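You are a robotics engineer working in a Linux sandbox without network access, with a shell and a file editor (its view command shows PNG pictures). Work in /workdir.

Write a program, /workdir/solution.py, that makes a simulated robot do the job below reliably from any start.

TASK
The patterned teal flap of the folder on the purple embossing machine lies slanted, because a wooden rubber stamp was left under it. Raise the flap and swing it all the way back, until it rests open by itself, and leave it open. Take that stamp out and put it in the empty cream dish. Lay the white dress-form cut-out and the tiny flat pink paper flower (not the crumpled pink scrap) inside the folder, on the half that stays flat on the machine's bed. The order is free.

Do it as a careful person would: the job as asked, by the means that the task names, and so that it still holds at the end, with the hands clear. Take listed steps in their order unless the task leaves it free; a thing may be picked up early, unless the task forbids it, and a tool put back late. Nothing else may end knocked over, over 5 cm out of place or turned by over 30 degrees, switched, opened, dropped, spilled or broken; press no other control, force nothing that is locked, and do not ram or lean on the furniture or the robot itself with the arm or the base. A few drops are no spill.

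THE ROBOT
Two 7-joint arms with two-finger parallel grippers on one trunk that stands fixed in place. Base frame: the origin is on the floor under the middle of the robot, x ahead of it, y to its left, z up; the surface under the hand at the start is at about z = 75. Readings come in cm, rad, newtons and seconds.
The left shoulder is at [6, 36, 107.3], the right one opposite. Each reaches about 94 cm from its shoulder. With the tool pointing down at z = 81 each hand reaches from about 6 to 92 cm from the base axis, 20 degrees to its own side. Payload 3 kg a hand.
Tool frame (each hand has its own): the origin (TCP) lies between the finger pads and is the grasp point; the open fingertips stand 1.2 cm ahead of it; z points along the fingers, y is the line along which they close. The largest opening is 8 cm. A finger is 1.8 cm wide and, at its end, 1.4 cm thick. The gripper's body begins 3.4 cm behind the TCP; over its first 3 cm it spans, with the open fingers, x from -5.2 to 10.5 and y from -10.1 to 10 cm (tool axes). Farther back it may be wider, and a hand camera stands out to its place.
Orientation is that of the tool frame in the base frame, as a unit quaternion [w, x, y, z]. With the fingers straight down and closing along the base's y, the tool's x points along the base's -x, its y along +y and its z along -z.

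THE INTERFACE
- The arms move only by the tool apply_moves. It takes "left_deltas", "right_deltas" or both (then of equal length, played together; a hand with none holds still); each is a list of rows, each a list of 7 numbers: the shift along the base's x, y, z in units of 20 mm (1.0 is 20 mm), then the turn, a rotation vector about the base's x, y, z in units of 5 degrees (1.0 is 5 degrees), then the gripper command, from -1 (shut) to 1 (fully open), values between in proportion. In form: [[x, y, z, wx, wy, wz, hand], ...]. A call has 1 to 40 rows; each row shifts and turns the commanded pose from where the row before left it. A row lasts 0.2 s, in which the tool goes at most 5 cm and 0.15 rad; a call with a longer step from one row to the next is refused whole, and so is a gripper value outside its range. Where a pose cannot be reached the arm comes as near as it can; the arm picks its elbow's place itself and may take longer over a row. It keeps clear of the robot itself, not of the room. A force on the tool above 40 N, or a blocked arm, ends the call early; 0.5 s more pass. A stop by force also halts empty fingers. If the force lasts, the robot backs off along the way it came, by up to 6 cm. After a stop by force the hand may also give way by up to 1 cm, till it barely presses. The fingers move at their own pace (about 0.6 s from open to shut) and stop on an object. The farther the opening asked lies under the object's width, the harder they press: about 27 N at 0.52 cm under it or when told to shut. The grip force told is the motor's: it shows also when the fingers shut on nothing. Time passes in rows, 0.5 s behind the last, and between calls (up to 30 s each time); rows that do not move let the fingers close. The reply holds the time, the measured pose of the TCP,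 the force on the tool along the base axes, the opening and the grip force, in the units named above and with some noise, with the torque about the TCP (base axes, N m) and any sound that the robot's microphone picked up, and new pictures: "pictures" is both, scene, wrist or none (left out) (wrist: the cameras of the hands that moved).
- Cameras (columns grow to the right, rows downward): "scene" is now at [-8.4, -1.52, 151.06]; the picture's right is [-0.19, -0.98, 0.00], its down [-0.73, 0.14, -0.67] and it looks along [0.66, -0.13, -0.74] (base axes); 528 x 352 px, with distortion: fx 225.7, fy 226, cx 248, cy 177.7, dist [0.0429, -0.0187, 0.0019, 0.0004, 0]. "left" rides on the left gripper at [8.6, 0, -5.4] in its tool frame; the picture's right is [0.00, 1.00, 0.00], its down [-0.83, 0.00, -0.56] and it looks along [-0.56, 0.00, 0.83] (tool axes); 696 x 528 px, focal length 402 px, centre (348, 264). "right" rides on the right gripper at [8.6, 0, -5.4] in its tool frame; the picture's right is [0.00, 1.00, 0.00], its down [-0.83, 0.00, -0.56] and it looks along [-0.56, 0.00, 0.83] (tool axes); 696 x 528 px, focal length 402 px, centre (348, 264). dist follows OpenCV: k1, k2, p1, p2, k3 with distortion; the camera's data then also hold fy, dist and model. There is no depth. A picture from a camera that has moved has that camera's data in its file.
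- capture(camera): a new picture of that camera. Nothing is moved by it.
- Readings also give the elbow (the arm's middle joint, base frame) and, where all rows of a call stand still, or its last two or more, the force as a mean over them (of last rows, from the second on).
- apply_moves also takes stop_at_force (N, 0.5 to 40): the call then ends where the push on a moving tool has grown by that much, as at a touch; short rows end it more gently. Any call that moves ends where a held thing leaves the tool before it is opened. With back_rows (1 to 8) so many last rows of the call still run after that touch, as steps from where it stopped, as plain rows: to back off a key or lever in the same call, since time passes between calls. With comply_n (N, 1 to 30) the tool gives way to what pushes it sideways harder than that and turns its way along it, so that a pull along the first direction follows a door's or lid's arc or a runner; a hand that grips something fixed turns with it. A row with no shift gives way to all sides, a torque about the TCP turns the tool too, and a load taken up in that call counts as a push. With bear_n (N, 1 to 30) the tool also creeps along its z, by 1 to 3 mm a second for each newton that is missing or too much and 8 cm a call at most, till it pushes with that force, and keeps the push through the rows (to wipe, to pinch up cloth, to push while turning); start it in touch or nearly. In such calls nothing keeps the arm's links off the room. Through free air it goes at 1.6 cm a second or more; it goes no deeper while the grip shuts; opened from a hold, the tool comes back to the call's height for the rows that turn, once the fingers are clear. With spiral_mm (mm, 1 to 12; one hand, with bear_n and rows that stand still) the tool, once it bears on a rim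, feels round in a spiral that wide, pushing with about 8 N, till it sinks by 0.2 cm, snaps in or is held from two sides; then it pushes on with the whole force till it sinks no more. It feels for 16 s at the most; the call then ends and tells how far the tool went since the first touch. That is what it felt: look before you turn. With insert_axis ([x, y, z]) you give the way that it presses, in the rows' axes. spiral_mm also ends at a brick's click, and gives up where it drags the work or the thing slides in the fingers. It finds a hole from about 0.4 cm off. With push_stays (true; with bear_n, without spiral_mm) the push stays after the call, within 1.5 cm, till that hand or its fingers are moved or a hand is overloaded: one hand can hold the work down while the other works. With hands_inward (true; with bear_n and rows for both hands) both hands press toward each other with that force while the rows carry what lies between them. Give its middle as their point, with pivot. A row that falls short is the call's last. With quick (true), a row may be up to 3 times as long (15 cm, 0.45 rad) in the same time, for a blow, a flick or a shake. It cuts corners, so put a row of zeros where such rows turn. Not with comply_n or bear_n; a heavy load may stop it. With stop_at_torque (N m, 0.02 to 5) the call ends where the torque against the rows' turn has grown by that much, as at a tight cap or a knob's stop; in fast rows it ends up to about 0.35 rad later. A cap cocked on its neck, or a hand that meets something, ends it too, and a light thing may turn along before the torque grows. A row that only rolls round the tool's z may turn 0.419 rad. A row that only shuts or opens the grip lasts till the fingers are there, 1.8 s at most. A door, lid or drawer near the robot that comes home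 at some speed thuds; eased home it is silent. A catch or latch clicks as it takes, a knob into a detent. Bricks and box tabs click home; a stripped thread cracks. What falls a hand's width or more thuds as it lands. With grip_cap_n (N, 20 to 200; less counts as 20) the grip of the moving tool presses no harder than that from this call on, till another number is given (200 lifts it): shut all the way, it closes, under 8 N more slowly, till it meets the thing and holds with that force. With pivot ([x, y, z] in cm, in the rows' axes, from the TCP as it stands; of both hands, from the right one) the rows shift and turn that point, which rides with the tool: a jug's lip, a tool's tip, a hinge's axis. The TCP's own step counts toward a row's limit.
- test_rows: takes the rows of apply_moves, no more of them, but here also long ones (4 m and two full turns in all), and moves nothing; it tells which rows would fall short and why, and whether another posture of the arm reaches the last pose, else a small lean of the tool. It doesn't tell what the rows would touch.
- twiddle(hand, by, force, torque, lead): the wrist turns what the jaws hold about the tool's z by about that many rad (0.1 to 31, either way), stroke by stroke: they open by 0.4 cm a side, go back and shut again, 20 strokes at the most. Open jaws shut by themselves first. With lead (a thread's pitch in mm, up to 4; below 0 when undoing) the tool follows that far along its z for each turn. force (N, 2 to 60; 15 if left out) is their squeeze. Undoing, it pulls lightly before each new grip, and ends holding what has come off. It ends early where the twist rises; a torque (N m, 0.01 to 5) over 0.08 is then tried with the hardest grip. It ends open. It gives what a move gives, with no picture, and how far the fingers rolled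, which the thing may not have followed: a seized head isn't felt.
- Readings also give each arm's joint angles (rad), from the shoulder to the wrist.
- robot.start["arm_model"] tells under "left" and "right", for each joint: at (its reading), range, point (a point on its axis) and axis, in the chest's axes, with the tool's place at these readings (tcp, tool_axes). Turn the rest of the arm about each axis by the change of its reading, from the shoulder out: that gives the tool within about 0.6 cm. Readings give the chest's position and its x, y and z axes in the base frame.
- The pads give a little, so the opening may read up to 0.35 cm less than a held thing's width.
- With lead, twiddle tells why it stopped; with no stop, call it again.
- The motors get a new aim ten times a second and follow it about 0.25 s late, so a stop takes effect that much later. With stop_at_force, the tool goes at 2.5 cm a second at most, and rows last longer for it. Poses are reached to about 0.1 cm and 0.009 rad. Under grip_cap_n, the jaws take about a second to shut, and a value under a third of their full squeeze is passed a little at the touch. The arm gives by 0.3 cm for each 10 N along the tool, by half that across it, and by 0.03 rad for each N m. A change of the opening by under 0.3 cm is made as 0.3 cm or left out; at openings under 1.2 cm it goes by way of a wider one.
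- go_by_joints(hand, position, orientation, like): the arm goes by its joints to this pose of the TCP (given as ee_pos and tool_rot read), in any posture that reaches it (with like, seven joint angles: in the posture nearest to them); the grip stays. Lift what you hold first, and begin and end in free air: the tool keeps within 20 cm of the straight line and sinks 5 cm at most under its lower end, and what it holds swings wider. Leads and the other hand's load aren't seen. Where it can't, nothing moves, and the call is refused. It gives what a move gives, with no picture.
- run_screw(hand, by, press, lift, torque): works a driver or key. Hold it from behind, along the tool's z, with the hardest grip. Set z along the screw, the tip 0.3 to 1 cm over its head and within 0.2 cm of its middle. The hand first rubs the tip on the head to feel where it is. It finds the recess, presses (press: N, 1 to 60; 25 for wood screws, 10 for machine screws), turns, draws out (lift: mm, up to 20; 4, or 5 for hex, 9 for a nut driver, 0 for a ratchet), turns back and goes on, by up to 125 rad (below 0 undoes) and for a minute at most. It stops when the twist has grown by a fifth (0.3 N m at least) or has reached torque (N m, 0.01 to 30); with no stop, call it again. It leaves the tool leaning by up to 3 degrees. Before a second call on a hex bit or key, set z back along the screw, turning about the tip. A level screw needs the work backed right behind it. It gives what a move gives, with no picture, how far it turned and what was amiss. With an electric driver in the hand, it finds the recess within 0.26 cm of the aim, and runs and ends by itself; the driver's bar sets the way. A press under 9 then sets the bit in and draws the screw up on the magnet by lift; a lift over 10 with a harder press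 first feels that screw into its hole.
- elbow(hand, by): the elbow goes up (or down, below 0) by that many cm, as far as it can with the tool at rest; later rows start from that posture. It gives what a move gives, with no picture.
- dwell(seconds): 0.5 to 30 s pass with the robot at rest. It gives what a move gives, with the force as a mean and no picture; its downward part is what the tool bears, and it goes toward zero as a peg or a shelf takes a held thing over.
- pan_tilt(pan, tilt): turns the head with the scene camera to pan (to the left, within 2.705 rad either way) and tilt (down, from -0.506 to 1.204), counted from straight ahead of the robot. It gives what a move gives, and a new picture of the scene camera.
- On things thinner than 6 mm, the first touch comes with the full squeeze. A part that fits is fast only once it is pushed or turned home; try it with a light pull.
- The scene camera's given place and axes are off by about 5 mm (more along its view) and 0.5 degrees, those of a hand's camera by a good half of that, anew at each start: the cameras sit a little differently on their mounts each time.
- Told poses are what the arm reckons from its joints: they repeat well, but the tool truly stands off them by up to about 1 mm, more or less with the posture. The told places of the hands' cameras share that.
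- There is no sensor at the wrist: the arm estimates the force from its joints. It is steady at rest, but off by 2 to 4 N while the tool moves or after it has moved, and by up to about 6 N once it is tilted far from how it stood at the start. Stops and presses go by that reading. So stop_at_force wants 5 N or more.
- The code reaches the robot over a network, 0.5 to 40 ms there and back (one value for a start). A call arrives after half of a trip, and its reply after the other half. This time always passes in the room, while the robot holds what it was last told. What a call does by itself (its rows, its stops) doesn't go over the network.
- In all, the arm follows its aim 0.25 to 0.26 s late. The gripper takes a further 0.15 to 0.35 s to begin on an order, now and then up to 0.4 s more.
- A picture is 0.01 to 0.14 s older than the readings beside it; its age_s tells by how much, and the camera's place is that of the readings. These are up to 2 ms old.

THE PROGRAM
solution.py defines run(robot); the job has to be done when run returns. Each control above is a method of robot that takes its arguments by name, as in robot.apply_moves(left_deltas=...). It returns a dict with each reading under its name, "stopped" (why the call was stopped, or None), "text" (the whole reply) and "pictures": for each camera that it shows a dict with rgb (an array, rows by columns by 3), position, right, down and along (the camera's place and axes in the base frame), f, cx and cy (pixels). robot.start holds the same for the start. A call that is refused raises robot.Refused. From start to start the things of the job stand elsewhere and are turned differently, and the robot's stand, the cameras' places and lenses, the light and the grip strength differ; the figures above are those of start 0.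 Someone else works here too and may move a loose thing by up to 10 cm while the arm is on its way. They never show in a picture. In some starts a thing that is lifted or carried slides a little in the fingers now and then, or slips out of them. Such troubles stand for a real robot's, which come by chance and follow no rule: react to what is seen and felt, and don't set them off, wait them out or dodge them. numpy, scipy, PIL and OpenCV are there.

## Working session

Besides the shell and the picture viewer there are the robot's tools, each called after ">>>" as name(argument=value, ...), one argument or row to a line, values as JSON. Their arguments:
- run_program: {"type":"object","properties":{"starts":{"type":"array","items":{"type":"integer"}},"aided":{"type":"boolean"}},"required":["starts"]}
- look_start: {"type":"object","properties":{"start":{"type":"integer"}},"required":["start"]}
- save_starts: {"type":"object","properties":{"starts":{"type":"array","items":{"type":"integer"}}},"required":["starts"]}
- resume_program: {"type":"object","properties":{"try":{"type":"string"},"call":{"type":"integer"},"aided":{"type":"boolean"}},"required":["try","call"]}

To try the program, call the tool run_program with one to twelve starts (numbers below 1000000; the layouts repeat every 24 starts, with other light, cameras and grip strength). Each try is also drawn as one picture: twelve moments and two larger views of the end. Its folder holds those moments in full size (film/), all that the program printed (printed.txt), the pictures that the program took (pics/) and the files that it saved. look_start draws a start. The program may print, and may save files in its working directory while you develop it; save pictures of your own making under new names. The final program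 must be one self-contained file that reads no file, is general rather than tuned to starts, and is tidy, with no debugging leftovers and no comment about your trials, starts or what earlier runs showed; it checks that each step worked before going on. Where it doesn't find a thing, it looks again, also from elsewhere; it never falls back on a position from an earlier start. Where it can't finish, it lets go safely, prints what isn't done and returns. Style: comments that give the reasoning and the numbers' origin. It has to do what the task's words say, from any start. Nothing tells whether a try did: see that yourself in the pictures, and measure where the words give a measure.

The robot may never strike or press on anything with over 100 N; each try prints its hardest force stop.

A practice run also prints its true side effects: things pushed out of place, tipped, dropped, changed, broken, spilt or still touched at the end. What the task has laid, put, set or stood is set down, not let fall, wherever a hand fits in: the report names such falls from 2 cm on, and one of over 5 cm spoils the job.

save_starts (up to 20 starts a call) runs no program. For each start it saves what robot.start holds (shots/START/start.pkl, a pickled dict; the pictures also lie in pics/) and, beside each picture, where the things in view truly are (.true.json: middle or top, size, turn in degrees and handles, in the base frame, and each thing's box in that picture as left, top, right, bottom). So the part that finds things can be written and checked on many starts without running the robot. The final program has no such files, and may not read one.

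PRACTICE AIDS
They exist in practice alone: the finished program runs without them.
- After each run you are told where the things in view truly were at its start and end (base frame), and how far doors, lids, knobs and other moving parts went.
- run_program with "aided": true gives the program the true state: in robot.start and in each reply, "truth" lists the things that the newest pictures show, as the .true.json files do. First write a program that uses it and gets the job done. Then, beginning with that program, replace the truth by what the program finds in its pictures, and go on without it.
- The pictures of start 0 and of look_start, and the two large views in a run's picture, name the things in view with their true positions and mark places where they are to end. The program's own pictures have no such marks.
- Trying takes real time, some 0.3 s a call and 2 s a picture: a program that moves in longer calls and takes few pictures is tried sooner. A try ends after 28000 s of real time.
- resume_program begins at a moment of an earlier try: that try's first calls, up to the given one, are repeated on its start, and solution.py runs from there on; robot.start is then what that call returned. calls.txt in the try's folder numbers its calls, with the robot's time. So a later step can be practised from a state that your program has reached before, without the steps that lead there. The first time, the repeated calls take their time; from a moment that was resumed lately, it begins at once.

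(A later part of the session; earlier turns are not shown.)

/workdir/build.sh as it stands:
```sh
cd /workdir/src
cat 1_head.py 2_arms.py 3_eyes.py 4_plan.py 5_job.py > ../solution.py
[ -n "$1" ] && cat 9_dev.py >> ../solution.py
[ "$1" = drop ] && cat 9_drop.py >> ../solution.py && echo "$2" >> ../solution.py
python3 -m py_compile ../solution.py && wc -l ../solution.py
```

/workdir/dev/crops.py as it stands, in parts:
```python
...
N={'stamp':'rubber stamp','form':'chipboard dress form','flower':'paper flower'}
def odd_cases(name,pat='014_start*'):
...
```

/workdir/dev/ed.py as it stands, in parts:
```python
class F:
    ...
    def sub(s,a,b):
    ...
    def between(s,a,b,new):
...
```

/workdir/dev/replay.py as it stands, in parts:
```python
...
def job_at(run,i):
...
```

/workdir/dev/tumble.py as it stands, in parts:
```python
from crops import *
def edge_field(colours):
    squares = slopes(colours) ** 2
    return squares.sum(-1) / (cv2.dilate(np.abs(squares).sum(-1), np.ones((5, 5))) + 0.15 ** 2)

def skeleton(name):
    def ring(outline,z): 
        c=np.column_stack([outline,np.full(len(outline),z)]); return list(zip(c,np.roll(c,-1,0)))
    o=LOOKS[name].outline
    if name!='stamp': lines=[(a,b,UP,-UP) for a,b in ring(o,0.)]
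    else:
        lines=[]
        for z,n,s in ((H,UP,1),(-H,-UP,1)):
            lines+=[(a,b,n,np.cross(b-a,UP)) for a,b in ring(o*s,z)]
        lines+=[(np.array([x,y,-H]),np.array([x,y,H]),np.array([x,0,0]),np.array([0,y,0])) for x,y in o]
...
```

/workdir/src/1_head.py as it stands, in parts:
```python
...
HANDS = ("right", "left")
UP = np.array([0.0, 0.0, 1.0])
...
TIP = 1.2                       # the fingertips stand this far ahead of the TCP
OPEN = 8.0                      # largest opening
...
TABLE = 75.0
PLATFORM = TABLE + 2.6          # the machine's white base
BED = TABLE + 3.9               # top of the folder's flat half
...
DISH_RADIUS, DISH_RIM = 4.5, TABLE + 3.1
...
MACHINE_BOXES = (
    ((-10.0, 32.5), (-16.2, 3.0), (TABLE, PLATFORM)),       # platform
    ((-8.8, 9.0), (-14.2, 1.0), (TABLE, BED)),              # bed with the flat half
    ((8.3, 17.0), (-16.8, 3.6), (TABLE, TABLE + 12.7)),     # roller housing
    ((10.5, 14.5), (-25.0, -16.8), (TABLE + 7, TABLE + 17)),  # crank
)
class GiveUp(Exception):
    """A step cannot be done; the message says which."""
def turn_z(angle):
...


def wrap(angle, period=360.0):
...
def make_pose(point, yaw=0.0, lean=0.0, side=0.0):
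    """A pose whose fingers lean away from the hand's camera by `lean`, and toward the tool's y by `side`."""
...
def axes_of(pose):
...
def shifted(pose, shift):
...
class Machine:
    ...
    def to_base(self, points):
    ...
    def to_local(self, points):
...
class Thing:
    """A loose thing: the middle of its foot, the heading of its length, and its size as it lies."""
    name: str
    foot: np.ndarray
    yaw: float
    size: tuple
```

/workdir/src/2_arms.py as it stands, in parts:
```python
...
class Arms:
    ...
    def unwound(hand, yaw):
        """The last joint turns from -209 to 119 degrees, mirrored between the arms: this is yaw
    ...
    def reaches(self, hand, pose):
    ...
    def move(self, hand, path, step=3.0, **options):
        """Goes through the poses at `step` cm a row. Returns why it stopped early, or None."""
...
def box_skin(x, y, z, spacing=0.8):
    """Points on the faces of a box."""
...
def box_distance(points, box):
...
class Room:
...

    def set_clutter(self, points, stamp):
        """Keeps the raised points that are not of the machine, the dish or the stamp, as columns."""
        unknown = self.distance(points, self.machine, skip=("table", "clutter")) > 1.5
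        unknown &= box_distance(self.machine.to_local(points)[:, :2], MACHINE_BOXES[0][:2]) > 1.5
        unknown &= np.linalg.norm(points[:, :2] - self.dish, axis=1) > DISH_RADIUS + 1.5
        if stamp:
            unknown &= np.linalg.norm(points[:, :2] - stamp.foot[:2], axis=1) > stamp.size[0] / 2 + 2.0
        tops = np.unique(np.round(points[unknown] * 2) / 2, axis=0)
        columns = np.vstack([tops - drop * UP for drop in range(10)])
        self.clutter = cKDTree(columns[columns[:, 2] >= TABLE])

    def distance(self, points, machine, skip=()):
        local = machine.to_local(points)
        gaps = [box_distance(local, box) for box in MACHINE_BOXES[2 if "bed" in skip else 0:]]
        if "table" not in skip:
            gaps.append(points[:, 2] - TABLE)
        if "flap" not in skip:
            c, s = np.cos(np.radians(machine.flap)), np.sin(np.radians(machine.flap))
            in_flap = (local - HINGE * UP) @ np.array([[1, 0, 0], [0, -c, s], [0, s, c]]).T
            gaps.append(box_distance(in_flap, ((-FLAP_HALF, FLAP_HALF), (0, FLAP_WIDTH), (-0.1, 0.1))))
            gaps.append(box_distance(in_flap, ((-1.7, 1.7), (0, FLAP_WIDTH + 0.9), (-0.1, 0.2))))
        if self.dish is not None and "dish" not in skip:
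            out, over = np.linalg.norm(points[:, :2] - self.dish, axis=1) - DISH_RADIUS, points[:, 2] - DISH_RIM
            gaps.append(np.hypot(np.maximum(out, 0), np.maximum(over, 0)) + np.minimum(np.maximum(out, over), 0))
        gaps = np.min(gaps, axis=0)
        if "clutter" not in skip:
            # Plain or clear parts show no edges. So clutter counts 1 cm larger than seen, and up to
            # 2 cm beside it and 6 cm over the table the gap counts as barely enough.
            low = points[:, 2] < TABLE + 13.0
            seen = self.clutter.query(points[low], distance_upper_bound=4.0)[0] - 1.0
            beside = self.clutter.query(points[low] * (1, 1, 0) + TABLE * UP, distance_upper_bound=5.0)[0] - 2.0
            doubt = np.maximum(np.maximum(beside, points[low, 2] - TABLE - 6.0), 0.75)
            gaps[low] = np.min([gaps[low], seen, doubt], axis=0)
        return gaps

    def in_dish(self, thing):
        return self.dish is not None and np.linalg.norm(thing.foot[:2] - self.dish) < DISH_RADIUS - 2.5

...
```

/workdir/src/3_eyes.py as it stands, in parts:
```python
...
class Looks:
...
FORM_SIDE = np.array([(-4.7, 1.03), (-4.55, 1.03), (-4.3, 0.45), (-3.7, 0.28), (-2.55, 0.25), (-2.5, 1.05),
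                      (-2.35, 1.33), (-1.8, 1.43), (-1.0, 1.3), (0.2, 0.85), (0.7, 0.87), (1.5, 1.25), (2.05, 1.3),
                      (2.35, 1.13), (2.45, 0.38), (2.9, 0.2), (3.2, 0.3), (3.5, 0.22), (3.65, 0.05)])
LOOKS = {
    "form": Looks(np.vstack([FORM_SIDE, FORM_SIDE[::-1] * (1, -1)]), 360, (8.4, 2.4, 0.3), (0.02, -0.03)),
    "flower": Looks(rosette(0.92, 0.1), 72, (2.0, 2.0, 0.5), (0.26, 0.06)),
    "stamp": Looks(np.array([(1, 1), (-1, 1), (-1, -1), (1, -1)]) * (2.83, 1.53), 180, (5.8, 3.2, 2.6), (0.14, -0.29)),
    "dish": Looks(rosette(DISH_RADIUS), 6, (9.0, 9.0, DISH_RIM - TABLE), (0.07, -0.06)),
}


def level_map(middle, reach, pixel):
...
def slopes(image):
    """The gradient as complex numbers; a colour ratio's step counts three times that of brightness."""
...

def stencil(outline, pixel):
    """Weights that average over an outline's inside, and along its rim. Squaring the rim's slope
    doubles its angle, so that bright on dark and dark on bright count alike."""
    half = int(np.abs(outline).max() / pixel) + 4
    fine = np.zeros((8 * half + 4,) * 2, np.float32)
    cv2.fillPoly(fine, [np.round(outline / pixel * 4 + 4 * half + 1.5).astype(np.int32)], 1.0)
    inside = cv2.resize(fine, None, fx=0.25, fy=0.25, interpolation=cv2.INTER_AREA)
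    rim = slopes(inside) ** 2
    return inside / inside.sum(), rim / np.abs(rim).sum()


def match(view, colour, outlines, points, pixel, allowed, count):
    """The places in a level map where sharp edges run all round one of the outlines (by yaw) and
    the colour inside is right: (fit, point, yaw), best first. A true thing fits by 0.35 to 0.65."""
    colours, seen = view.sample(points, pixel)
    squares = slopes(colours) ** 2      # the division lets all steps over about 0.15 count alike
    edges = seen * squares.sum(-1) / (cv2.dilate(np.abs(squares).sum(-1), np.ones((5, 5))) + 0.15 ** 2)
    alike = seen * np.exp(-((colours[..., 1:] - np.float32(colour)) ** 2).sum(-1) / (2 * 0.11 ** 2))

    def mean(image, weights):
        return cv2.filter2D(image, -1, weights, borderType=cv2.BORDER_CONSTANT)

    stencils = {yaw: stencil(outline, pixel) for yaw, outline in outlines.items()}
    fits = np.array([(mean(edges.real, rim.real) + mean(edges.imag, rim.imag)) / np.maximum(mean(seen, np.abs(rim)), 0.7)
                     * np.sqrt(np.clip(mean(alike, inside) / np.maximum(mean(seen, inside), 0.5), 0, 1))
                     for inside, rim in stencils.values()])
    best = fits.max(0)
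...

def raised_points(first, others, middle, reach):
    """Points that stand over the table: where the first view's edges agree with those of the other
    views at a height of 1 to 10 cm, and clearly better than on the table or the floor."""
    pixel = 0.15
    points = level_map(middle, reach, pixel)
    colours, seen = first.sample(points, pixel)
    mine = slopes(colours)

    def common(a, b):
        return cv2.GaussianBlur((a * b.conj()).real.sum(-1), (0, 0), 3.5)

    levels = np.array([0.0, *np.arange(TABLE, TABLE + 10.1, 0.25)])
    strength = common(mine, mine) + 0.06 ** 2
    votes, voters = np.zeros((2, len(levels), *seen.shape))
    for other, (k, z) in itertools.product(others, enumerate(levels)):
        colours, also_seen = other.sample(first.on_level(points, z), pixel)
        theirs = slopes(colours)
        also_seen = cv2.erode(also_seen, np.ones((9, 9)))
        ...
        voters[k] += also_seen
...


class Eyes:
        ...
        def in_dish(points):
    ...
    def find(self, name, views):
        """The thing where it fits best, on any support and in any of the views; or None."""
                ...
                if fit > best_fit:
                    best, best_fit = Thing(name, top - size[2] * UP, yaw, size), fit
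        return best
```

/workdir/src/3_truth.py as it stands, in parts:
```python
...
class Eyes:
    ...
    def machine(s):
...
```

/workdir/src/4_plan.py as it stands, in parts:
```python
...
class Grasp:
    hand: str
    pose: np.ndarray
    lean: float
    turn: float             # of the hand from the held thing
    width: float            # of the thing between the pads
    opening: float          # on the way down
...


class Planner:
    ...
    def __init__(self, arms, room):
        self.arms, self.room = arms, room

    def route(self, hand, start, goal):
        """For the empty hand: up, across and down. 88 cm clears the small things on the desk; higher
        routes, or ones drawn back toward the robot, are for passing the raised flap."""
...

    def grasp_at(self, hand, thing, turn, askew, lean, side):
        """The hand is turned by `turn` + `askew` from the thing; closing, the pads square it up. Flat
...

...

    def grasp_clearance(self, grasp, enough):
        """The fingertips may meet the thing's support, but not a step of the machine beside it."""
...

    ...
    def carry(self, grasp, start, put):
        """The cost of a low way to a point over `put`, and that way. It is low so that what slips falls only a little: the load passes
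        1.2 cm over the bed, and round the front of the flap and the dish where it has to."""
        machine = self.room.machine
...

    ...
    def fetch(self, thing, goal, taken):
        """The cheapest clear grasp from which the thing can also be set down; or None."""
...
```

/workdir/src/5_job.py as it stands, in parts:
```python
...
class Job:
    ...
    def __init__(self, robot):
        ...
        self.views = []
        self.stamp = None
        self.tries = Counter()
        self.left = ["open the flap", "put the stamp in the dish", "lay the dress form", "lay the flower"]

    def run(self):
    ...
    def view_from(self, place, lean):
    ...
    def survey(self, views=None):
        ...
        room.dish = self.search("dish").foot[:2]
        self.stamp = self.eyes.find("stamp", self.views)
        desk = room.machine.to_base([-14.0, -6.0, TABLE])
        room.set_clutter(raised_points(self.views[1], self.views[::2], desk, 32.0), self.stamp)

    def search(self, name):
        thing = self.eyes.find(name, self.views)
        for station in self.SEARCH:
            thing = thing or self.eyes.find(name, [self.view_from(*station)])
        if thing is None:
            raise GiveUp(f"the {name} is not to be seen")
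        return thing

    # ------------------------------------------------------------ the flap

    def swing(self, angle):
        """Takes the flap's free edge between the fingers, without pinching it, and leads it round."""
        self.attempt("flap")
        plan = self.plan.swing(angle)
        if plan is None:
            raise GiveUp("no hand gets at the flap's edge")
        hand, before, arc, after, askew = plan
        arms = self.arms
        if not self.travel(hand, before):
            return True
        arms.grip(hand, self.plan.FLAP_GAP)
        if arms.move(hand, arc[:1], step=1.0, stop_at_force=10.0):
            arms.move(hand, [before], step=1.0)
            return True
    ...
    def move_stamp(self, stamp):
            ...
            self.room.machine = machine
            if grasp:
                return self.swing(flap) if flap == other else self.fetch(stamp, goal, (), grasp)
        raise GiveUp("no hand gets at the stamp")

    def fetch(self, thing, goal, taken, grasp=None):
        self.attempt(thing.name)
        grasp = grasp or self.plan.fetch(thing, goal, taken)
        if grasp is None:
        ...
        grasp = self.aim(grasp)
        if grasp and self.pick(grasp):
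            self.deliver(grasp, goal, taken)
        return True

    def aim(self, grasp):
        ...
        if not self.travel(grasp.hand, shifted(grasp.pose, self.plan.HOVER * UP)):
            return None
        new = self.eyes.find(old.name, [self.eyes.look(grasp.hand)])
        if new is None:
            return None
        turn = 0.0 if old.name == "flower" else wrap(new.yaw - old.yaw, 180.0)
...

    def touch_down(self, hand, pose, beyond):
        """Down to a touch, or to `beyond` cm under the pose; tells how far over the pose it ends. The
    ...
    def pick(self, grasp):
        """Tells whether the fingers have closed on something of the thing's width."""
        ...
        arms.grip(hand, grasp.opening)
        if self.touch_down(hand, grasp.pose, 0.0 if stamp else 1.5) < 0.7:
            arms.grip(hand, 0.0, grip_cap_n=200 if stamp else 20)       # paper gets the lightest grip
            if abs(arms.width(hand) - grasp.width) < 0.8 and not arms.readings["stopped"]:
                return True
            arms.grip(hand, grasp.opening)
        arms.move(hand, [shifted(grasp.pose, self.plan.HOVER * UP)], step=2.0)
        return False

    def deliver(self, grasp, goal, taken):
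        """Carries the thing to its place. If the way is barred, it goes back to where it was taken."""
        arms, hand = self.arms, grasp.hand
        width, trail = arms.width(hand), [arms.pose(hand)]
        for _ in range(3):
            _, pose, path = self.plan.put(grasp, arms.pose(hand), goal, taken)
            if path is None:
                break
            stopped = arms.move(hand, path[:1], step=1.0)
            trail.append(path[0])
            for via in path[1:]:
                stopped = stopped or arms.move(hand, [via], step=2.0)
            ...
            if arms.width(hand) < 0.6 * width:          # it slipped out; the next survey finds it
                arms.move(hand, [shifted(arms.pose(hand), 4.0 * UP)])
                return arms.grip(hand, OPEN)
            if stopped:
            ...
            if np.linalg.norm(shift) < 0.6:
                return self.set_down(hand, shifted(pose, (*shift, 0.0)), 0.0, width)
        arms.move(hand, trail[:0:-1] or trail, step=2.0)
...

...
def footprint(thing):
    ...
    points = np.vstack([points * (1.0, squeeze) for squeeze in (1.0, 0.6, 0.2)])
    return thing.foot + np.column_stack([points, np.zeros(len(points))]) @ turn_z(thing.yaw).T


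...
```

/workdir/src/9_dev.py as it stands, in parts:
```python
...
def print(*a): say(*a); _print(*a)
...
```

View /workdir/runs/015_start23/film.png

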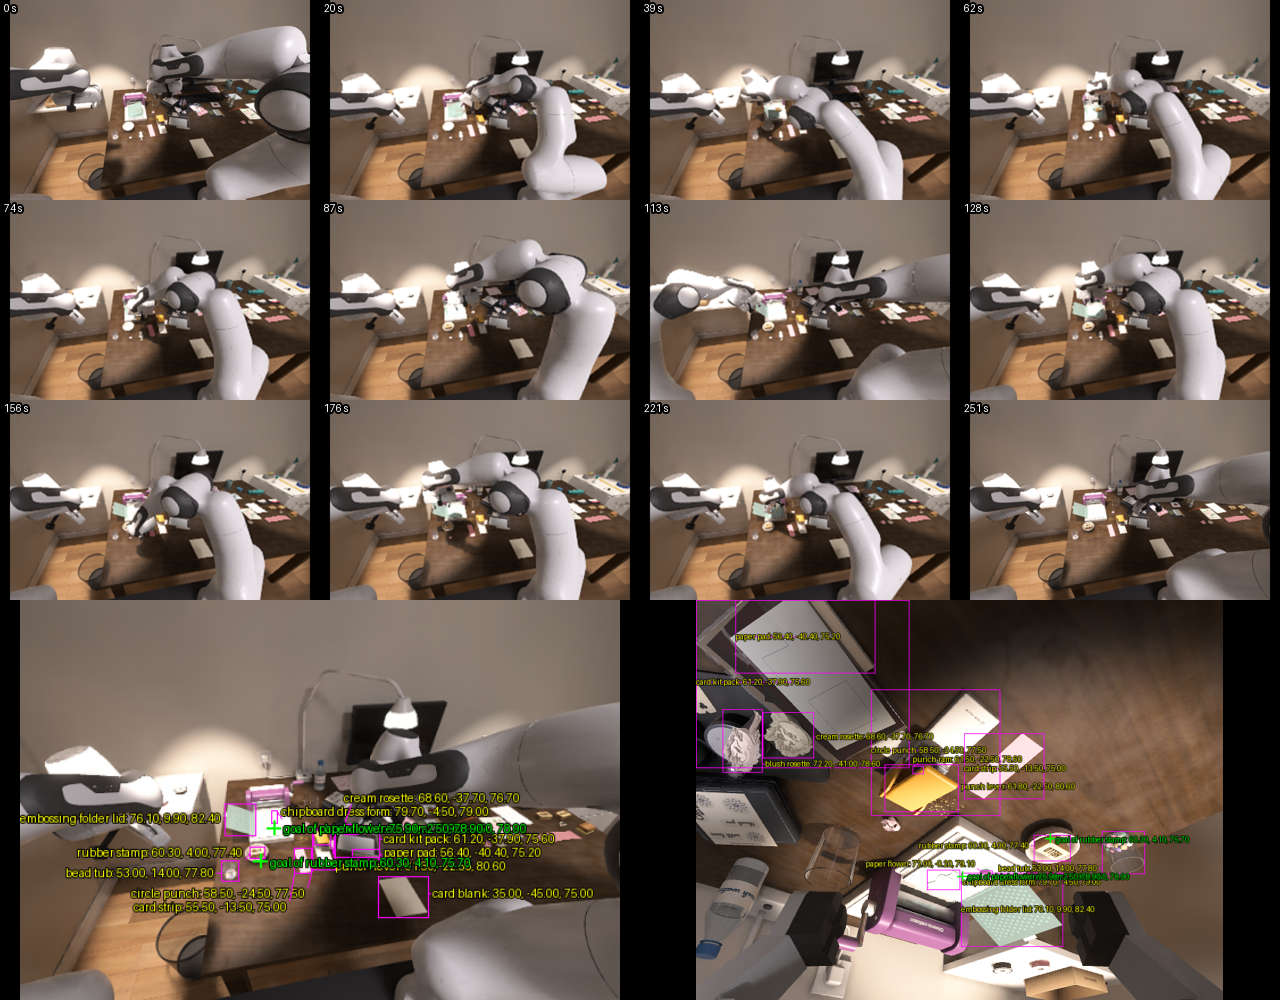

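```bash
cd /workdir; python3 -c "
from PIL import Image
import numpy as np
r='runs/015_start23/pics/'
ims=[np.array(Image.open(r+f+'_right.png').convert('RGB')) for f in ('083','104','127','130')]
Image.fromarray(np.vstack([np.hstack(ims[:2]),np.hstack(ims[2:])])).resize((1160,880)).save('dev/a.png')"; ls runs/015_start21/pics | grep png | tr '\n' ' '
```

```text
000_left.png 000_right.png 000_scene.png 003_right.png 006_right.png 008_right.png 026_right.png 029_right.png 031_right.png 034_right.png 048_right.png 050_right.png 052_right.png 055_right.png 066_right.png 074_right.png 076_right.png 079_right.png 095_right.png 097_right.png 100_right.png 103_right.png 123_right.png 125_right.png 127_right.png 130_right.png 145_right.png 147_right.png 150_right.png 
```

View /workdir/dev/a.png

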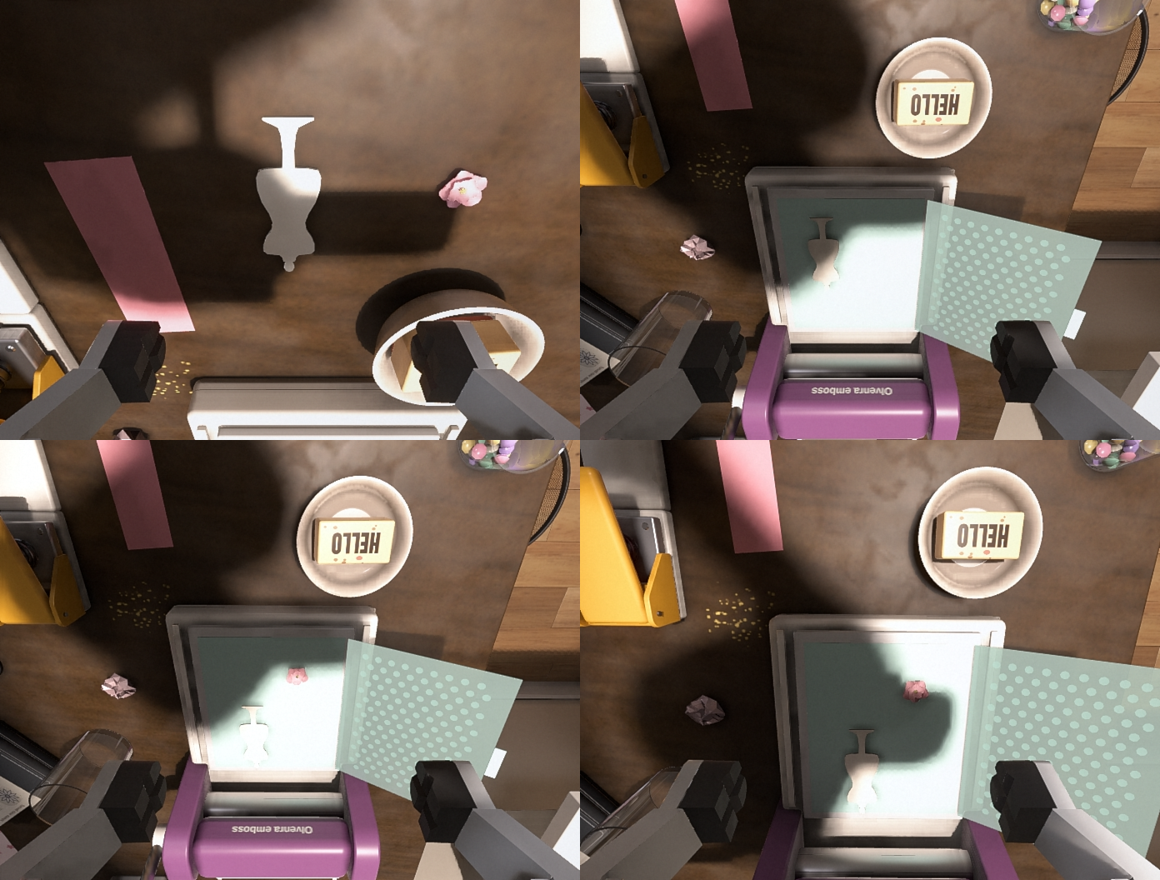

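```bash
cd /workdir; cp -r src dev/src_015; cat dev/ed.py; cat > /tmp/e1.py <<'EOF'
from ed import F
with F('1_head.py') as f:
    f.sub('''    """A loose thing: the middle of its foot, the heading of its length, and its size as it lies."""
    name: str
    foot: np.ndarray
    yaw: float
    size: tuple
''','''    """A loose thing: the middle of its foot, the heading of its length, and its size as it lies.
    One that has tumbled may lie on any face, and lean with its front end raised by `pitch`."""
    name: str
    foot: np.ndarray
    yaw: float
    size: tuple
    tumbled: bool = False
    pitch: float = 0.0

    def axes(self):
        return Rotation.from_euler("ZY", [self.yaw, -self.pitch], degrees=True).as_matrix()

    def middle(self):
        return self.foot + self.axes()[:, 2] * self.size[2] / 2

    def box(self):
        length, breadth, height = self.size
        return (-length / 2, length / 2), (-breadth / 2, breadth / 2), (0.0, height)
''')
with F('2_arms.py') as f:
    f.sub('''    def set_clutter(self, points, stamp):
        """Keeps the raised points that are not of the machine, the dish or the stamp, as columns."""''',
'''    def set_clutter(self, points):
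        """Keeps the raised points that are not of the machine or the dish, as columns."""''')
    f.sub('''        if stamp:
            unknown &= np.linalg.norm(points[:, :2] - stamp.foot[:2], axis=1) > stamp.size[0] / 2 + 2.0
''','')
    f.sub('''    def distance(self, points, machine, skip=()):''','''    def unclutter(self, thing):
        """A thing that is to be taken is no obstacle."""
        own = (self.clutter.data - thing.middle()) @ turn_z(thing.yaw)
        self.clutter = cKDTree(self.clutter.data[box_distance(own[:, :2], thing.box()[:2]) > 2.5])

    def distance(self, points, machine, skip=()):''')
    f.sub("np.linalg.norm(thing.foot[:2] - self.dish) < DISH_RADIUS - 2.5","np.linalg.norm(thing.middle()[:2] - self.dish) < DISH_RADIUS - 2.5")
with F('3_eyes.py') as f:
    f.sub('''def stencil(outline, pixel):
    """Weights that average over an outline's inside, and along its rim. Squaring the rim's slope
    doubles its angle, so that bright on dark and dark on bright count alike."""''','''def edge_field(colours):
    """Squaring a slope doubles its angle, so that bright on dark and dark on bright count alike; the
    division lets all steps over about 0.15 count alike."""
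    squares = slopes(colours) ** 2
    return squares.sum(-1) / (cv2.dilate(np.abs(squares).sum(-1), np.ones((5, 5))) + 0.15 ** 2)


def likeness(colours, colour, spread):
    return np.exp(-((colours[..., 1:] - np.float32(colour)) ** 2).sum(-1) / (2 * spread ** 2))


def stencil(outline, pixel):
    """Weights that average over an outline's inside, and over the edge field along its rim."""''')
    f.sub('''    squares = slopes(colours) ** 2      # the division lets all steps over about 0.15 count alike
    edges = seen * squares.sum(-1) / (cv2.dilate(np.abs(squares).sum(-1), np.ones((5, 5))) + 0.15 ** 2)
    alike = seen * np.exp(-((colours[..., 1:] - np.float32(colour)) ** 2).sum(-1) / (2 * 0.11 ** 2))
''','''    edges, alike = seen * edge_field(colours), seen * likeness(colours, colour, 0.11)
''')
    f.sub('''def raised_points(first''','''def wire_frame(name):
    """Points on the edges of the stamp or the form, the edges' directions there, the normals of the two
    faces that meet there, and a grouping of the points by direction."""
    if name == "stamp":
        half = np.diag([*LOOKS[name].outline[0], 1.2])
        edges = [(n + m - half[k], n + m + half[k], n, m) for k in range(3)
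                 for n in (half[k - 1], -half[k - 1]) for m in (half[k - 2], -half[k - 2])]
    else:
        corners = np.pad(LOOKS[name].outline, ((0, 0), (0, 1)))
        edges = [(a, b, UP, -UP) for a, b in zip(corners, np.roll(corners, 1, 0))]
    rows = []
    for a, b, *normals in edges:
        count = round(np.linalg.norm(b - a) / (0.9 if name == "stamp" else 0.45))
        rows += [[a + (b - a) * (k + 0.5) / count, *(v / np.linalg.norm(v) for v in (b - a, *normals))]
                 for k in range(count)]
    points, ways, *normals = np.float32(rows).transpose(1, 0, 2)
    group = np.where(ways[:, 2], 1, np.round(np.arctan2(ways[:, 1], ways[:, 0]) / (np.pi / 4)) % 4)
    return points, ways, normals, np.float32(group[:, None] == np.unique(group))


def fit_attitude(name, views, places, machine):
    """Fits the stamp or the form in any attitude, within a bounce of one of the places. Random poses
    are scored by the edges that they explain in all views; the best are improved by random steps, on
    ever sharper pictures. Returns the fit (0.32 to 0.5 for the true thing), its axes and its middle."""
    stamp = name == "stamp"
    points, ways, normals, groups = wire_frame(name)
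    core = np.float32([(x, 0, 0) for x in (-1.8, 0.0, 1.8)])
    colours = [LOOKS[name].colour, *[RUBBER] * stamp]
    alike = [cv2.blur(np.max([likeness(view.colours, c, 0.15) for c in colours], 0), (15, 15)) for view in views]
    edges = [edge_field(view.colours) * view.free for view in views]

    def score(axes, middles, fields):
        bare = True
        if not stamp:       # the form is thin enough to slide under the bed's plate
            local = points @ np.float32(turn_z(machine.yaw).T @ axes).transpose(0, 2, 1) + machine.to_local(middles)[:, None]
            low, high = np.array([*MACHINE_BOXES[1][:2], (PLATFORM - 0.1, BED - 0.5)]).T
            bare = ((local < low) | (local > high)).any(-1)
        support = count = colour = weight = 0.0
        for view, field, like in zip(views, fields, alike):
            turned = np.float32(view.axes @ axes).transpose(0, 2, 1)
            origin = np.float32((middles - view.position) @ view.axes.T)[:, None]

            def sample(image, own):
                ahead = own @ turned + origin
                flat = ahead[..., :2] / ahead[..., 2:]
                return cv2.remap(image, np.float32(flat * view.focal + view.centre), None, cv2.INTER_LINEAR), flat

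            found, flat = sample(field, points)
            way = ways @ turned
            du, dv = np.moveaxis(way[..., :2] - flat * way[..., 2:], -1, 0)
            eye = -(turned * origin).sum(-1) / np.linalg.norm(origin, axis=-1)
            shown = bare & (np.maximum(eye @ normals[0].T, eye @ normals[1].T) > (0.05 if stamp else 0.5))
            along = (found[..., 0] * (dv ** 2 - du ** 2) - found[..., 1] * 2 * du * dv) / (du ** 2 + dv ** 2 + 1e-9)
            support, count = support + (shown * along) @ groups, count + (shown * found[..., 2]) @ groups
            seen = found[..., 2].mean(1)
            colour, weight = colour + seen * sample(like, core)[0].mean(1), weight + seen
        # Edges of every direction have to be there, and a third of them has to be in sight.
        support = np.maximum(support, 0.0) / np.maximum(count, 0.35 * len(views) * groups.sum(0))
        return np.exp(np.log(support + 0.02).mean(1)) * np.sqrt(colour / np.maximum(weight, 0.1))

    random = np.random.default_rng(0)
    bounce, tries = (13.0 if stamp else 8.0), 60000
    middles = np.vstack([random.uniform((x - bounce, y - bounce, TABLE + 0.3), (x + bounce, y + bounce, BED + 2.0), (tries, 3))
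                         for x, y, _ in places])
    limits = np.array((180, 90, 180) if stamp else (180, 45, 0))
    axes = Rotation.from_euler("ZYX", random.uniform(-limits, limits, middles.shape), degrees=True).as_matrix()
    for blur, kept, rounds in ((0.5, 6000, 6), (0.3, 1000, 20), (0.15, 150, 60), (0.07, 30, 100)):     # blur in cm
        fields = [np.dstack([cv2.GaussianBlur(np.float32(np.dstack([edge.real, edge.imag])), (0, 0),
                                              blur * view.focal / np.linalg.norm(middles.mean(0) - view.position)),
                             np.float32(view.free)]) for view, edge in zip(views, edges)]
        fits = np.concatenate([score(axes[k:k + 20000], middles[k:k + 20000], fields) for k in range(0, len(axes), 20000)])
        best = np.argsort(-fits)[:kept]
        fits, axes, middles = fits[best], axes[best], middles[best]
        for _ in range(rounds):
            shift, turn = blur * random.normal(size=(2, kept, 3)) * random.uniform(0.2, 1.2, (kept, 1))
            new_axes, new_middles = Rotation.from_rotvec(turn / 2.5).as_matrix() @ axes, middles + shift
            new_fits = score(new_axes, new_middles, fields)
            better = new_fits > fits
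            fits[better], axes[better], middles[better] = new_fits[better], new_axes[better], new_middles[better]
    return fits.max(), axes[fits.argmax()], middles[fits.argmax()]


def raised_points(first''')
    f.sub('''DISH_RIM - TABLE), (0.07, -0.06)),
}
''','''DISH_RIM - TABLE), (0.07, -0.06)),
}
RUBBER = (0.8, -0.2)    # the colour of the stamp's underside
''')
    f.sub('''                    best, best_fit = Thing(name, top - size[2] * UP, yaw, size), fit
        return best
''','''                    best, best_fit = Thing(name, top - size[2] * UP, yaw, size), fit
        return best

    def find_fallen(self, name, views, place):
        """Like find, for a thing that fell at `place` and may lie any way up or lean on something.
        The flower looks much the same however it lies."""
        usual = self.find(name, views)
        if name == "flower":
            return usual
        fit, axes, middle = fit_attitude(name, views, [place] + ([usual.foot] if usual else []), self.room.machine)
        if fit < self.SURE:
            return usual
        # The stamp's most level edge is taken as its breadth, so that the pads can lie flat on it.
        across, along, up = np.argsort(np.abs(axes[2])) if name == "stamp" else (1, 0, 2)
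        size = LOOKS[name].size
        pitch = np.degrees(np.arcsin(axes[2, along]))
        thing = Thing(name, middle, np.degrees(np.arctan2(axes[1, along], axes[0, along])),
                      (size[along], size[across], size[up]), True, pitch if abs(pitch) > 12.0 else 0.0)     # it errs by 8
        thing.foot = 2 * middle - thing.middle()
        return usual if usual and not thing.pitch and np.linalg.norm(usual.foot - thing.foot) < 0.8 else thing
''')
with F('4_plan.py') as f:
    f.sub('''    lean: float
    turn: float             # of the hand from the held thing
''','''    lean: float             # of the hand from the held thing
    turn: float             # likewise
''')
    f.sub('''        self.arms, self.room = arms, room

    def route''','''        self.arms, self.room = arms, room
        self.failed = []    # poses in which the hand met something unseen, or took nothing

    def route''')
    f.between('    def grasp_at(','    def grasp_clearance(','''    def grasp_at(self, hand, thing, turn, askew, lean, side, offset):
        """The hand is turned by `turn` + `askew` from the thing; closing, the pads square it up. Flat
        things are pinched with the fingertips on their support. The stamp is held by its top 1.1 cm,
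        since fingers at its ends do not fit under the dish's rim; deeper if its place is less sure."""
        length, width, height = thing.size
        depth = height if thing.name != "stamp" else 1.7 if thing.tumbled else 1.1
        tips = turn_z(turn) @ [offset, 0.0, height - depth]     # in the thing's axes
        if thing.name == "form":
            width = 2 * np.interp(tips[0] + np.linspace(-0.9, 0.9, 7), *FORM_SIDE.T).max()
        elif thing.name == "stamp" and turn % 180:
            width = length
        yaw = self.arms.unwound(hand, thing.yaw + turn + askew)
        full_lean = lean + thing.pitch * np.cos(np.radians(turn))
        pose = make_pose(thing.foot + thing.axes() @ tips, yaw, full_lean, side)
        pose[:3] -= TIP * axes_of(pose)[:, 2]
        to_tool = turn_z(-turn).T @ axes_of(make_pose(thing.foot, 0.0, lean))
        foot = TIP * UP - tips @ to_tool
        opening = min(OPEN, width + 2.4 + abs(askew) / 25)
        return Grasp(hand, pose, lean, turn, width, opening, foot + box_skin(*thing.box()) @ to_tool, foot, thing)

    def grasps(self, thing):
        """All ways to take the thing, with their costs. The hand leans about the line along which it
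        closes, so that the pads stay flat on the thing's sides. To keep the wide gripper off the
        flap, the housing or clutter, it may also stand askew, and for the stamp tilt sideways. Paper
        that lies against a step of the machine is taken off its middle."""
        if thing.name == "stamp":
            ways = [(90, 0, 3)] + [(0, askew, abs(askew)) for askew in (0, -15, 15, -30, 30)]
            leans, lean_cost, sides, offsets = range(-30, 31, 5), 0.5, (0, -4, 4, -8, 8, -15, 15), (0,)
        else:
            form = thing.name == "form"
            ways = ([(0, askew, 0.3 * abs(askew)) for askew in (0, -20, 20, -40, 40)] if form
                    else [(turn, 0, 0) for turn in range(0, 180, 15)])
            leans, lean_cost, sides = range(-24, 25, 6), 5.0, (0,)
            offsets = (0, -1, 1, -2, 2, -2.8, 2.8) if form else (0, -0.6, 0.6)
        if thing.pitch:
            ways, lean_cost = [(0, 0, 0)], 0.5
        for hand, (turn, askew, cost), flip, lean, side, offset in itertools.product(
                HANDS, ways, (0, 180), leans, sides, offsets):
            grasp = self.grasp_at(hand, thing, turn + flip, askew, lean, side, offset)
            if self.arms.reaches(hand, grasp.pose):
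                cost += lean_cost * abs(lean) + side ** 2 / 8 + (offset and 40 + 10 * abs(offset))
                cost += 60 * sum(np.linalg.norm(off[:3]) < 0.8 and abs(wrap(off[3], 180.0)) < 25.0
                                 for off in grasp.pose - np.reshape(self.failed, (-1, 6)))
                yield cost + 0.04 * abs(grasp.pose[3]), grasp

''')
    f.sub('''        """The cost of a low way to a point over `put`, and that way. It is low so that what slips falls only a little: the load passes
        1.2 cm over the bed, and round the front of the flap and the dish where it has to."""''',
'''        """The cost of a way to a point over `put`, and that way. So that what slips falls only a little,
        the load passes 1.2 cm over the bed, and round the front of the flap and the dish where it has to."""''')
with F('5_job.py') as f:
    f.sub('''        self.stamp = None
        self.tries''','''        self.stamp = None
        self.last_held = {}     # where the hand last had each thing
        self.fallen = set()
        self.tries''')
    f.between('''        self.stamp = self.eyes.find("stamp", self.views)''','''    # ------------------------------------------------------------ the flap''','''        desk = room.machine.to_base([-14.0, -6.0, TABLE])
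        room.set_clutter(raised_points(self.views[1], self.views[::2], desk, 32.0))
        self.stamp = self.locate("stamp")
        if self.stamp:
            room.unclutter(self.stamp)

    def locate(self, name):
        if name in self.fallen:
            return self.eyes.find_fallen(name, self.views, self.last_held[name])
        return self.eyes.find(name, self.views)

    def search(self, name):
        """In the survey's views, then from elsewhere; last, in case it has toppled from the hand."""
        thing = self.locate(name)
        for station in self.SEARCH:
            thing = thing or self.eyes.find(name, [self.view_from(*station)])
        if thing is None and name in self.last_held:
            self.fallen.add(name)
            thing = self.locate(name)
        if thing is None:
            raise GiveUp(f"the {name} is not to be seen")
        if thing.tumbled or name == "stamp":
            self.room.unclutter(thing)
        return thing

''')
    f.sub('''        if grasp and self.pick(grasp):
            self.deliver(grasp, goal, taken)
        return True
''','''        if grasp:
            if self.pick(grasp):
                self.draw_out(grasp)
                self.deliver(grasp, goal, taken)
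            self.last_held[thing.name] = self.arms.pose(grasp.hand)[:3]
        return True
''')
    f.sub('''            return None
        new = self.eyes.find(old.name''','''            return None
        if old.tumbled:         # one picture does not tell its pose; the pick goes by touch and width
            return grasp
        new = self.eyes.find(old.name''')
    f.sub('''        if self.touch_down(hand, grasp.pose, 0.0 if stamp else 1.5) < 0.7:''','''        if self.touch_down(hand, grasp.pose, 0.0 if stamp else 0.7 if grasp.thing.tumbled else 1.5) < 0.7:''')
    f.sub("grasp.width) < 0.8 and","grasp.width) < 0.9 and")
    f.sub('''        arms.move(hand, [shifted(grasp.pose, self.plan.HOVER * UP)], step=2.0)
        return False
''','''        arms.move(hand, [shifted(grasp.pose, self.plan.HOVER * UP)], step=2.0)
        self.plan.failed.append(grasp.pose)
        return False

    def draw_out(self, grasp):
        """What has slid under the bed's plate is drawn out level before it is lifted."""
        here = self.arms.pose(grasp.hand)
        load = grasp.load @ axes_of(grasp.pose).T + grasp.pose[:3]
        under = load[box_distance(self.room.machine.to_local(load), MACHINE_BOXES[1]) < -0.6]
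        if len(under) and not grasp.thing.pitch:
            out = (here[:3] - under.mean(0)) * (1, 1, 0)
            out /= np.linalg.norm(out)
            self.arms.move(grasp.hand, [shifted(here, out * (np.ptp(under @ out) + 2.0))], step=0.5, stop_at_force=15.0)
''')
    f.sub('''                arms.move(hand, [shifted(arms.pose(hand), 4.0 * UP)])
''','''                self.fallen.add(grasp.thing.name)
                arms.move(hand, [shifted(arms.pose(hand), 4.0 * UP)])
''')
    f.sub("shifted(pose, (*shift, 0.0)), 0.0, width)","shifted(pose, (*shift, 0.0)), 0.7 * grasp.thing.tumbled, width)")
    f.sub("np.zeros(len(points))]) @ turn_z(thing.yaw).T","np.zeros(len(points))]) @ thing.axes().T")
EOF
PYTHONPATH=/workdir/dev python3 /tmp/e1.py && bash build.sh
```

```text
class F:
    def __init__(s,name): s.p='/workdir/src/'+name; s.t=open(s.p).read()
    def sub(s,a,b):
        assert s.t.count(a)==1,(s.t.count(a),a); s.t=s.t.replace(a,b); return s
    def between(s,a,b,new):
        i=s.t.index(a); j=s.t.index(b,i) if b else len(s.t); s.t=s.t[:i]+new+s.t[j:]; return s
    def __enter__(s): return s
    def __exit__(s,e,*a):
        if e is None: open(s.p,'w').write(s.t)
1278 ../solution.py
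```

```bash
cd /workdir; sed -i 's/to_tool = turn_z(-turn).T @/to_tool = turn_z(turn) @/' src/4_plan.py; cat > dev/t_fallen.py <<'EOF'
from crops import *
def one(a):
    name,es=a; t=es[0]['known'][N[name]]; t0=time.process_time()
    j,L=job_at(es[0]['run'] if es[0]['run'].startswith('/') else '/workdir/runs/'+es[0]['run'],es[0]['i'])
    j.fallen.add(name); j.last_held[name]=np.array(t['centre'])+[3,-2,0]; j.SEARCH=()
    m=j.room.machine
    try: th=j.search(name)
    except GiveUp as e: return '%s %s %d %s'%(name,es[0]['run'][-12:],es[0]['i'],e)
    c=th.middle()-(th.axes()[:,0]*.5 if name=='form' else 0); t1=time.process_time()
    g=j.plan.fetch(th,'dish' if name=='stamp' else 'folder',())
    return '%s %s %d at %s tilt %d flap %d| err %s tumbled %d pitch %.0f yaw %.0f size %s indish %d | %s cpu %.0f+%.0f'%(name,es[0]['run'][-12:],es[0]['i'],m.to_local(t['centre']),t['tilt'],m.flap,c-t['centre'],th.tumbled,th.pitch,th.yaw,th.size,j.room.in_dish(th),g and (g.hand,g.pose,g.lean,round(g.width,1),g.foot),t1-t0,time.process_time()-t1)
if __name__=='__main__':
    import multiprocessing as mp
    cv2.setNumThreads(1)
    cases=[(n,es) for n in sys.argv[2:] for es in odd_cases(n,sys.argv[1]) if len(es)>=3]
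    with mp.Pool(2) as p:
        for s in p.imap(one,cases): print(s,flush=True)
EOF
cd dev; timeout 560 python3 t_fallen.py '01[24]_start*' stamp form flower
```

```text
stamp 014_start0 7 at [-18.97  12.89  76.6 ] tilt 90 flap 99| err [ 0.17  0.01 -0.19] tumbled 1 pitch 0 yaw 1 size (2.6, 5.8, 3.2) indish 0 | ('left', array([62.27, 11.71, 77.51,  0.83,  0.  ,  0.  ]), 0, 5.8, array([0. , 0. , 2.7])) cpu 14+15
stamp 014_start1 7 at [-19.69  -7.77  76.8 ] tilt 101 flap 98| err [0.02 0.04 0.09] tumbled 1 pitch 14 yaw -154 size (2.6, 5.8, 3.2) indish 0 | ('right', array([56.45, -3.65, 77.96, 25.61, -5.91, 12.34]), 0, 5.8, array([0. , 0. , 2.7])) cpu 14+8
stamp 014_start1 29 at [-17.89  -6.87  76.3 ] tilt 180 flap 150| err [ 0.18  0.26 -0.22] tumbled 1 pitch 19 yaw 26 size (2.6, 5.8, 3.2) indish 0 | ('left', array([  57.47,   -2.82,   76.91, -153.92,    9.91,  -38.45]), -20, 5.8, array([-0.51,  0.  ,  2.61])) cpu 15+4
stamp 014_start13 7 at [-15.62  -9.41  76.3 ] tilt 180 flap 99| err [ 0.16 -0.1  -0.06] tumbled 1 pitch 0 yaw -179 size (3.2, 5.8, 2.6) indish 0 | ('right', array([ 60.66, -10.6 ,  77.04,   0.8 ,   0.  ,   0.  ]), 0, 5.8, array([0. , 0. , 2.1])) cpu 14+36
stamp 014_start22 15 at [-15.89  -9.6   77.9 ] tilt 90 flap 98| err [ 0.14 -0.1  -0.13] tumbled 1 pitch 0 yaw 111 size (2.6, 3.2, 5.8) indish 0 | ('left', array([ 60.38, -10.79,  80.17, -69.2 ,   4.67,   1.78]), -5, 3.2, array([-0.36,  0.  ,  5.28])) cpu 15+5
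stamp 014_start26 7 at [-14.65   5.42  78.  ] tilt 55 flap 98| err [ 0.02 -0.35 -0.15] tumbled 1 pitch 39 yaw -107 size (2.6, 3.2, 5.8) indish 0 | ('left', array([ 61.96,  10.08,  79.82,  73.29, -25.54,  16.02]), 10, 3.2, array([0.71, 0.  , 5.24])) cpu 16+5
stamp 014_start3 7 at [-14.63   7.98  77.9 ] tilt 90 flap 99| err [-0.17  0.08 -0.03] tumbled 1 pitch 0 yaw -114 size (3.2, 2.6, 5.8) indish 0 | ('left', array([ 71.2 ,   2.  ,  80.27, -23.96,   3.66,  -1.62]), 0, 3.2, array([0. , 0. , 5.3])) cpu 13+3
stamp 014_start7 7 at [-16.07  -9.72  76.3 ] tilt 180 flap 98| err [ 0.13 -0.09 -0.08] tumbled 1 pitch 0 yaw 1 size (3.2, 5.8, 2.6) indish 0 | ('left', array([ 64.93, -15.89,  77.01,   0.51,   0.04,  -5.  ]), 5, 5.8, array([0.08, 0.  , 2.1 ])) cpu 14+31
stamp 014_start8 7 at [-22.26  -7.15  76.6 ] tilt 174 flap 100| err [ 0.24 -0.14 -0.26] tumbled 1 pitch 0 yaw -73 size (5.8, 3.2, 2.6) indish 0 | ('left', array([59.04,  6.46, 77.14, 17.2 ,  0.  ,  0.  ]), 0, 5.8, array([0. , 0. , 2.1])) cpu 14+2
form 012_start34 23 at [-8.69 -9.09 77.9 ] tilt 1 flap 149| err [-0.02  0.01 -0.06] tumbled 1 pitch 0 yaw -8 size (8.4, 2.4, 0.3) indish 0 | ('right', array([65.59,  0.22, 78.89, -8.14,  0.  ,  0.  ]), 0, np.float64(2.8), array([-2. ,  0. ,  1.2])) cpu 21+1
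form 014_start0 20 at [-13.08  -9.04  76.6 ] tilt 22 flap 150| err [ 0.09 -0.04  0.36] tumbled 1 pitch 20 yaw -1 size (8.4, 2.4, 0.3) indish 0 | ('right', array([ 68.31, -10.24,  78.12,  -0.55,  -0.19, -19.85]), 0, np.float64(2.5), array([0. , 0. , 1.2])) cpu 20+1
form 014_start1 29 at [-11.59  -9.27  78.3 ] tilt 10 flap 150| err [ 0.11  0.01 -0.31] tumbled 1 pitch 0 yaw 0 size (8.4, 2.4, 0.3) indish 0 | ('right', array([64.91, -5.29, 79.04,  0.12,  0.  ,  0.  ]), 0, np.float64(2.5), array([0. , 0. , 1.2])) cpu 20+1
form 014_start13 20 at [-10.62  -9.11  77.6 ] tilt 38 flap 150| err [ 0.18 -0.07  0.04] tumbled 1 pitch 37 yaw -0 size (8.4, 2.4, 0.3) indish 0 | ('right', array([ 65.55, -10.27,  78.85,  -0.19,  -0.11, -31.37]), -6, np.float64(2.5), array([0. , 0. , 1.2])) cpu 19+2
form 014_start26 22 at [-11.95  -9.18  77.  ] tilt 29 flap 151| err [-0.05 -0.22  0.14] tumbled 1 pitch 28 yaw 1 size (8.4, 2.4, 0.3) indish 0 | ('right', array([ 64.  ,  -5.62,  78.3 ,   0.79,   0.39, -28.09]), 0, np.float64(2.5), array([0. , 0. , 1.2])) cpu 20+1
form 014_start3 20 at [-11.33  -9.22  77.2 ] tilt 31 flap 150| err [ 0.14 -0.07 -0.49] tumbled 1 pitch 23 yaw -1 size (8.4, 2.4, 0.3) indish 0 | ('right', array([ 74.88, -15.27,  77.87,  -1.49,  -0.6 , -23.28]), 0, np.float64(2.5), array([0. , 0. , 1.2])) cpu 20+2multiprocessing.pool.RemoteTraceback: 
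"""
Traceback (most recent call last):
  File "/workdir/dev/t_fallen.py", line 4, in one
    j,L=job_at(es[0]['run'] if es[0]['run'].startswith('/') else '/workdir/runs/'+es[0]['run'],es[0]['i'])
        ~~~~~~^^^^^^^^^^^^^^^^^^^^^^^^^^^^^^^^^^^^^^^^^^^^^^^^^^^^^^^^^^^^^^^^^^^^^^^^^^^^^^^^^^^^^^^^^^^^
  File "/workdir/dev/replay.py", line 16, in job_at
    j.room.machine,_=fit_machine(first,j.eyes.rough_machine(first),False); j.survey(vs); return j,L
                                                                           ~~~~~~~~^^^^
  File "<string>", line 1091, in survey
  File "<string>", line 1107, in search
  File "<string>", line 1064, in view_from
  File "<string>", line 1044, in travel
  File "<string>", line 1039, in go
  File "<string>", line 181, in move
  File "<string>", line 192, in _send
AttributeError: 'R' object has no attribute 'apply_moves'
"""

The above exception was the direct cause of the following exception:

Traceback (most recent call last):
  File "/workdir/dev/t_fallen.py", line 17, in <module>
    for s in p.imap(one,cases): print(s,flush=True)
             ~~~~~~^^^^^^^^^^^
AttributeError: 'R' object has no attribute 'apply_moves'
```

```bash
cd /workdir/dev; python3 - <<'EOF'
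t=open('t_fallen.py').read()
t=t.replace("    j,L=job_at(es[0]['run'] if es[0]['run'].startswith('/') else '/workdir/runs/'+es[0]['run'],es[0]['i'])\n","    try: j,L=job_at(es[0]['run'] if es[0]['run'].startswith('/') else '/workdir/runs/'+es[0]['run'],es[0]['i'])\n    except AttributeError: return '%s %s %d NO DISH %s'%(name,es[0]['run'][-12:],es[0]['i'],[e['tag'] for e in es[:4]])\n")
open('t_fallen.py','w').write(t)
EOF
timeout 560 python3 t_fallen.py '01[24]_start*' form flower | tail -n +7
```

```text
form 014_start7 20 NO DISH ['view_from', 'view_from', 'view_from', 'view_from']
flower 014_start0 25 at [-9.36 -5.46 78.6 ] tilt 49 flap 150| err [ 0.29 -0.07 -0.75] tumbled 0 pitch 0 yaw 50 size (2.0, 2.0, 0.5) indish 0 | None cpu 10+0
flower 014_start1 51 at [-9.   -3.47 78.6 ] tilt 52 flap 149| err [ 0.11 -0.12 -0.75] tumbled 0 pitch 0 yaw 18 size (2.0, 2.0, 0.5) indish 0 | None cpu 10+0
flower 014_start13 30 at [-9.22 -3.41 78.6 ] tilt 51 flap 150| err [ 0.22 -0.16 -0.75] tumbled 0 pitch 0 yaw 58 size (2.0, 2.0, 0.5) indish 0 | None cpu 9+0
flower 014_start22 50 at [-9.19 -3.4  78.6 ] tilt 54 flap 150| err [ 0.19 -0.1  -0.75] tumbled 0 pitch 0 yaw 18 size (2.0, 2.0, 0.5) indish 0 | None cpu 9+0
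flower 014_start26 32 at [-9.25 -3.58 78.6 ] tilt 47 flap 151| err [ 0.17 -0.2  -0.75] tumbled 0 pitch 0 yaw 60 size (2.0, 2.0, 0.5) indish 0 | None cpu 9+0
flower 014_start3 29 at [-10.73  -3.22  75.2 ] tilt 180 flap 150| err [-0.11 -0.06  0.05] tumbled 0 pitch 0 yaw 40 size (2.0, 2.0, 0.5) indish 0 | None cpu 9+1
flower 014_start7 33 at [-11.7   -4.79  75.2 ] tilt 180 flap 149| err [-0.1  -0.31  0.05] tumbled 0 pitch 0 yaw 40 size (2.0, 2.0, 0.5) indish 0 | None cpu 9+1
flower 014_start8 26 at [-10.44  -3.41  75.2 ] tilt 180 flap 149| err [-0.14 -0.29  0.05] tumbled 0 pitch 0 yaw 52 size (2.0, 2.0, 0.5) indish 0 | None cpu 9+1
```

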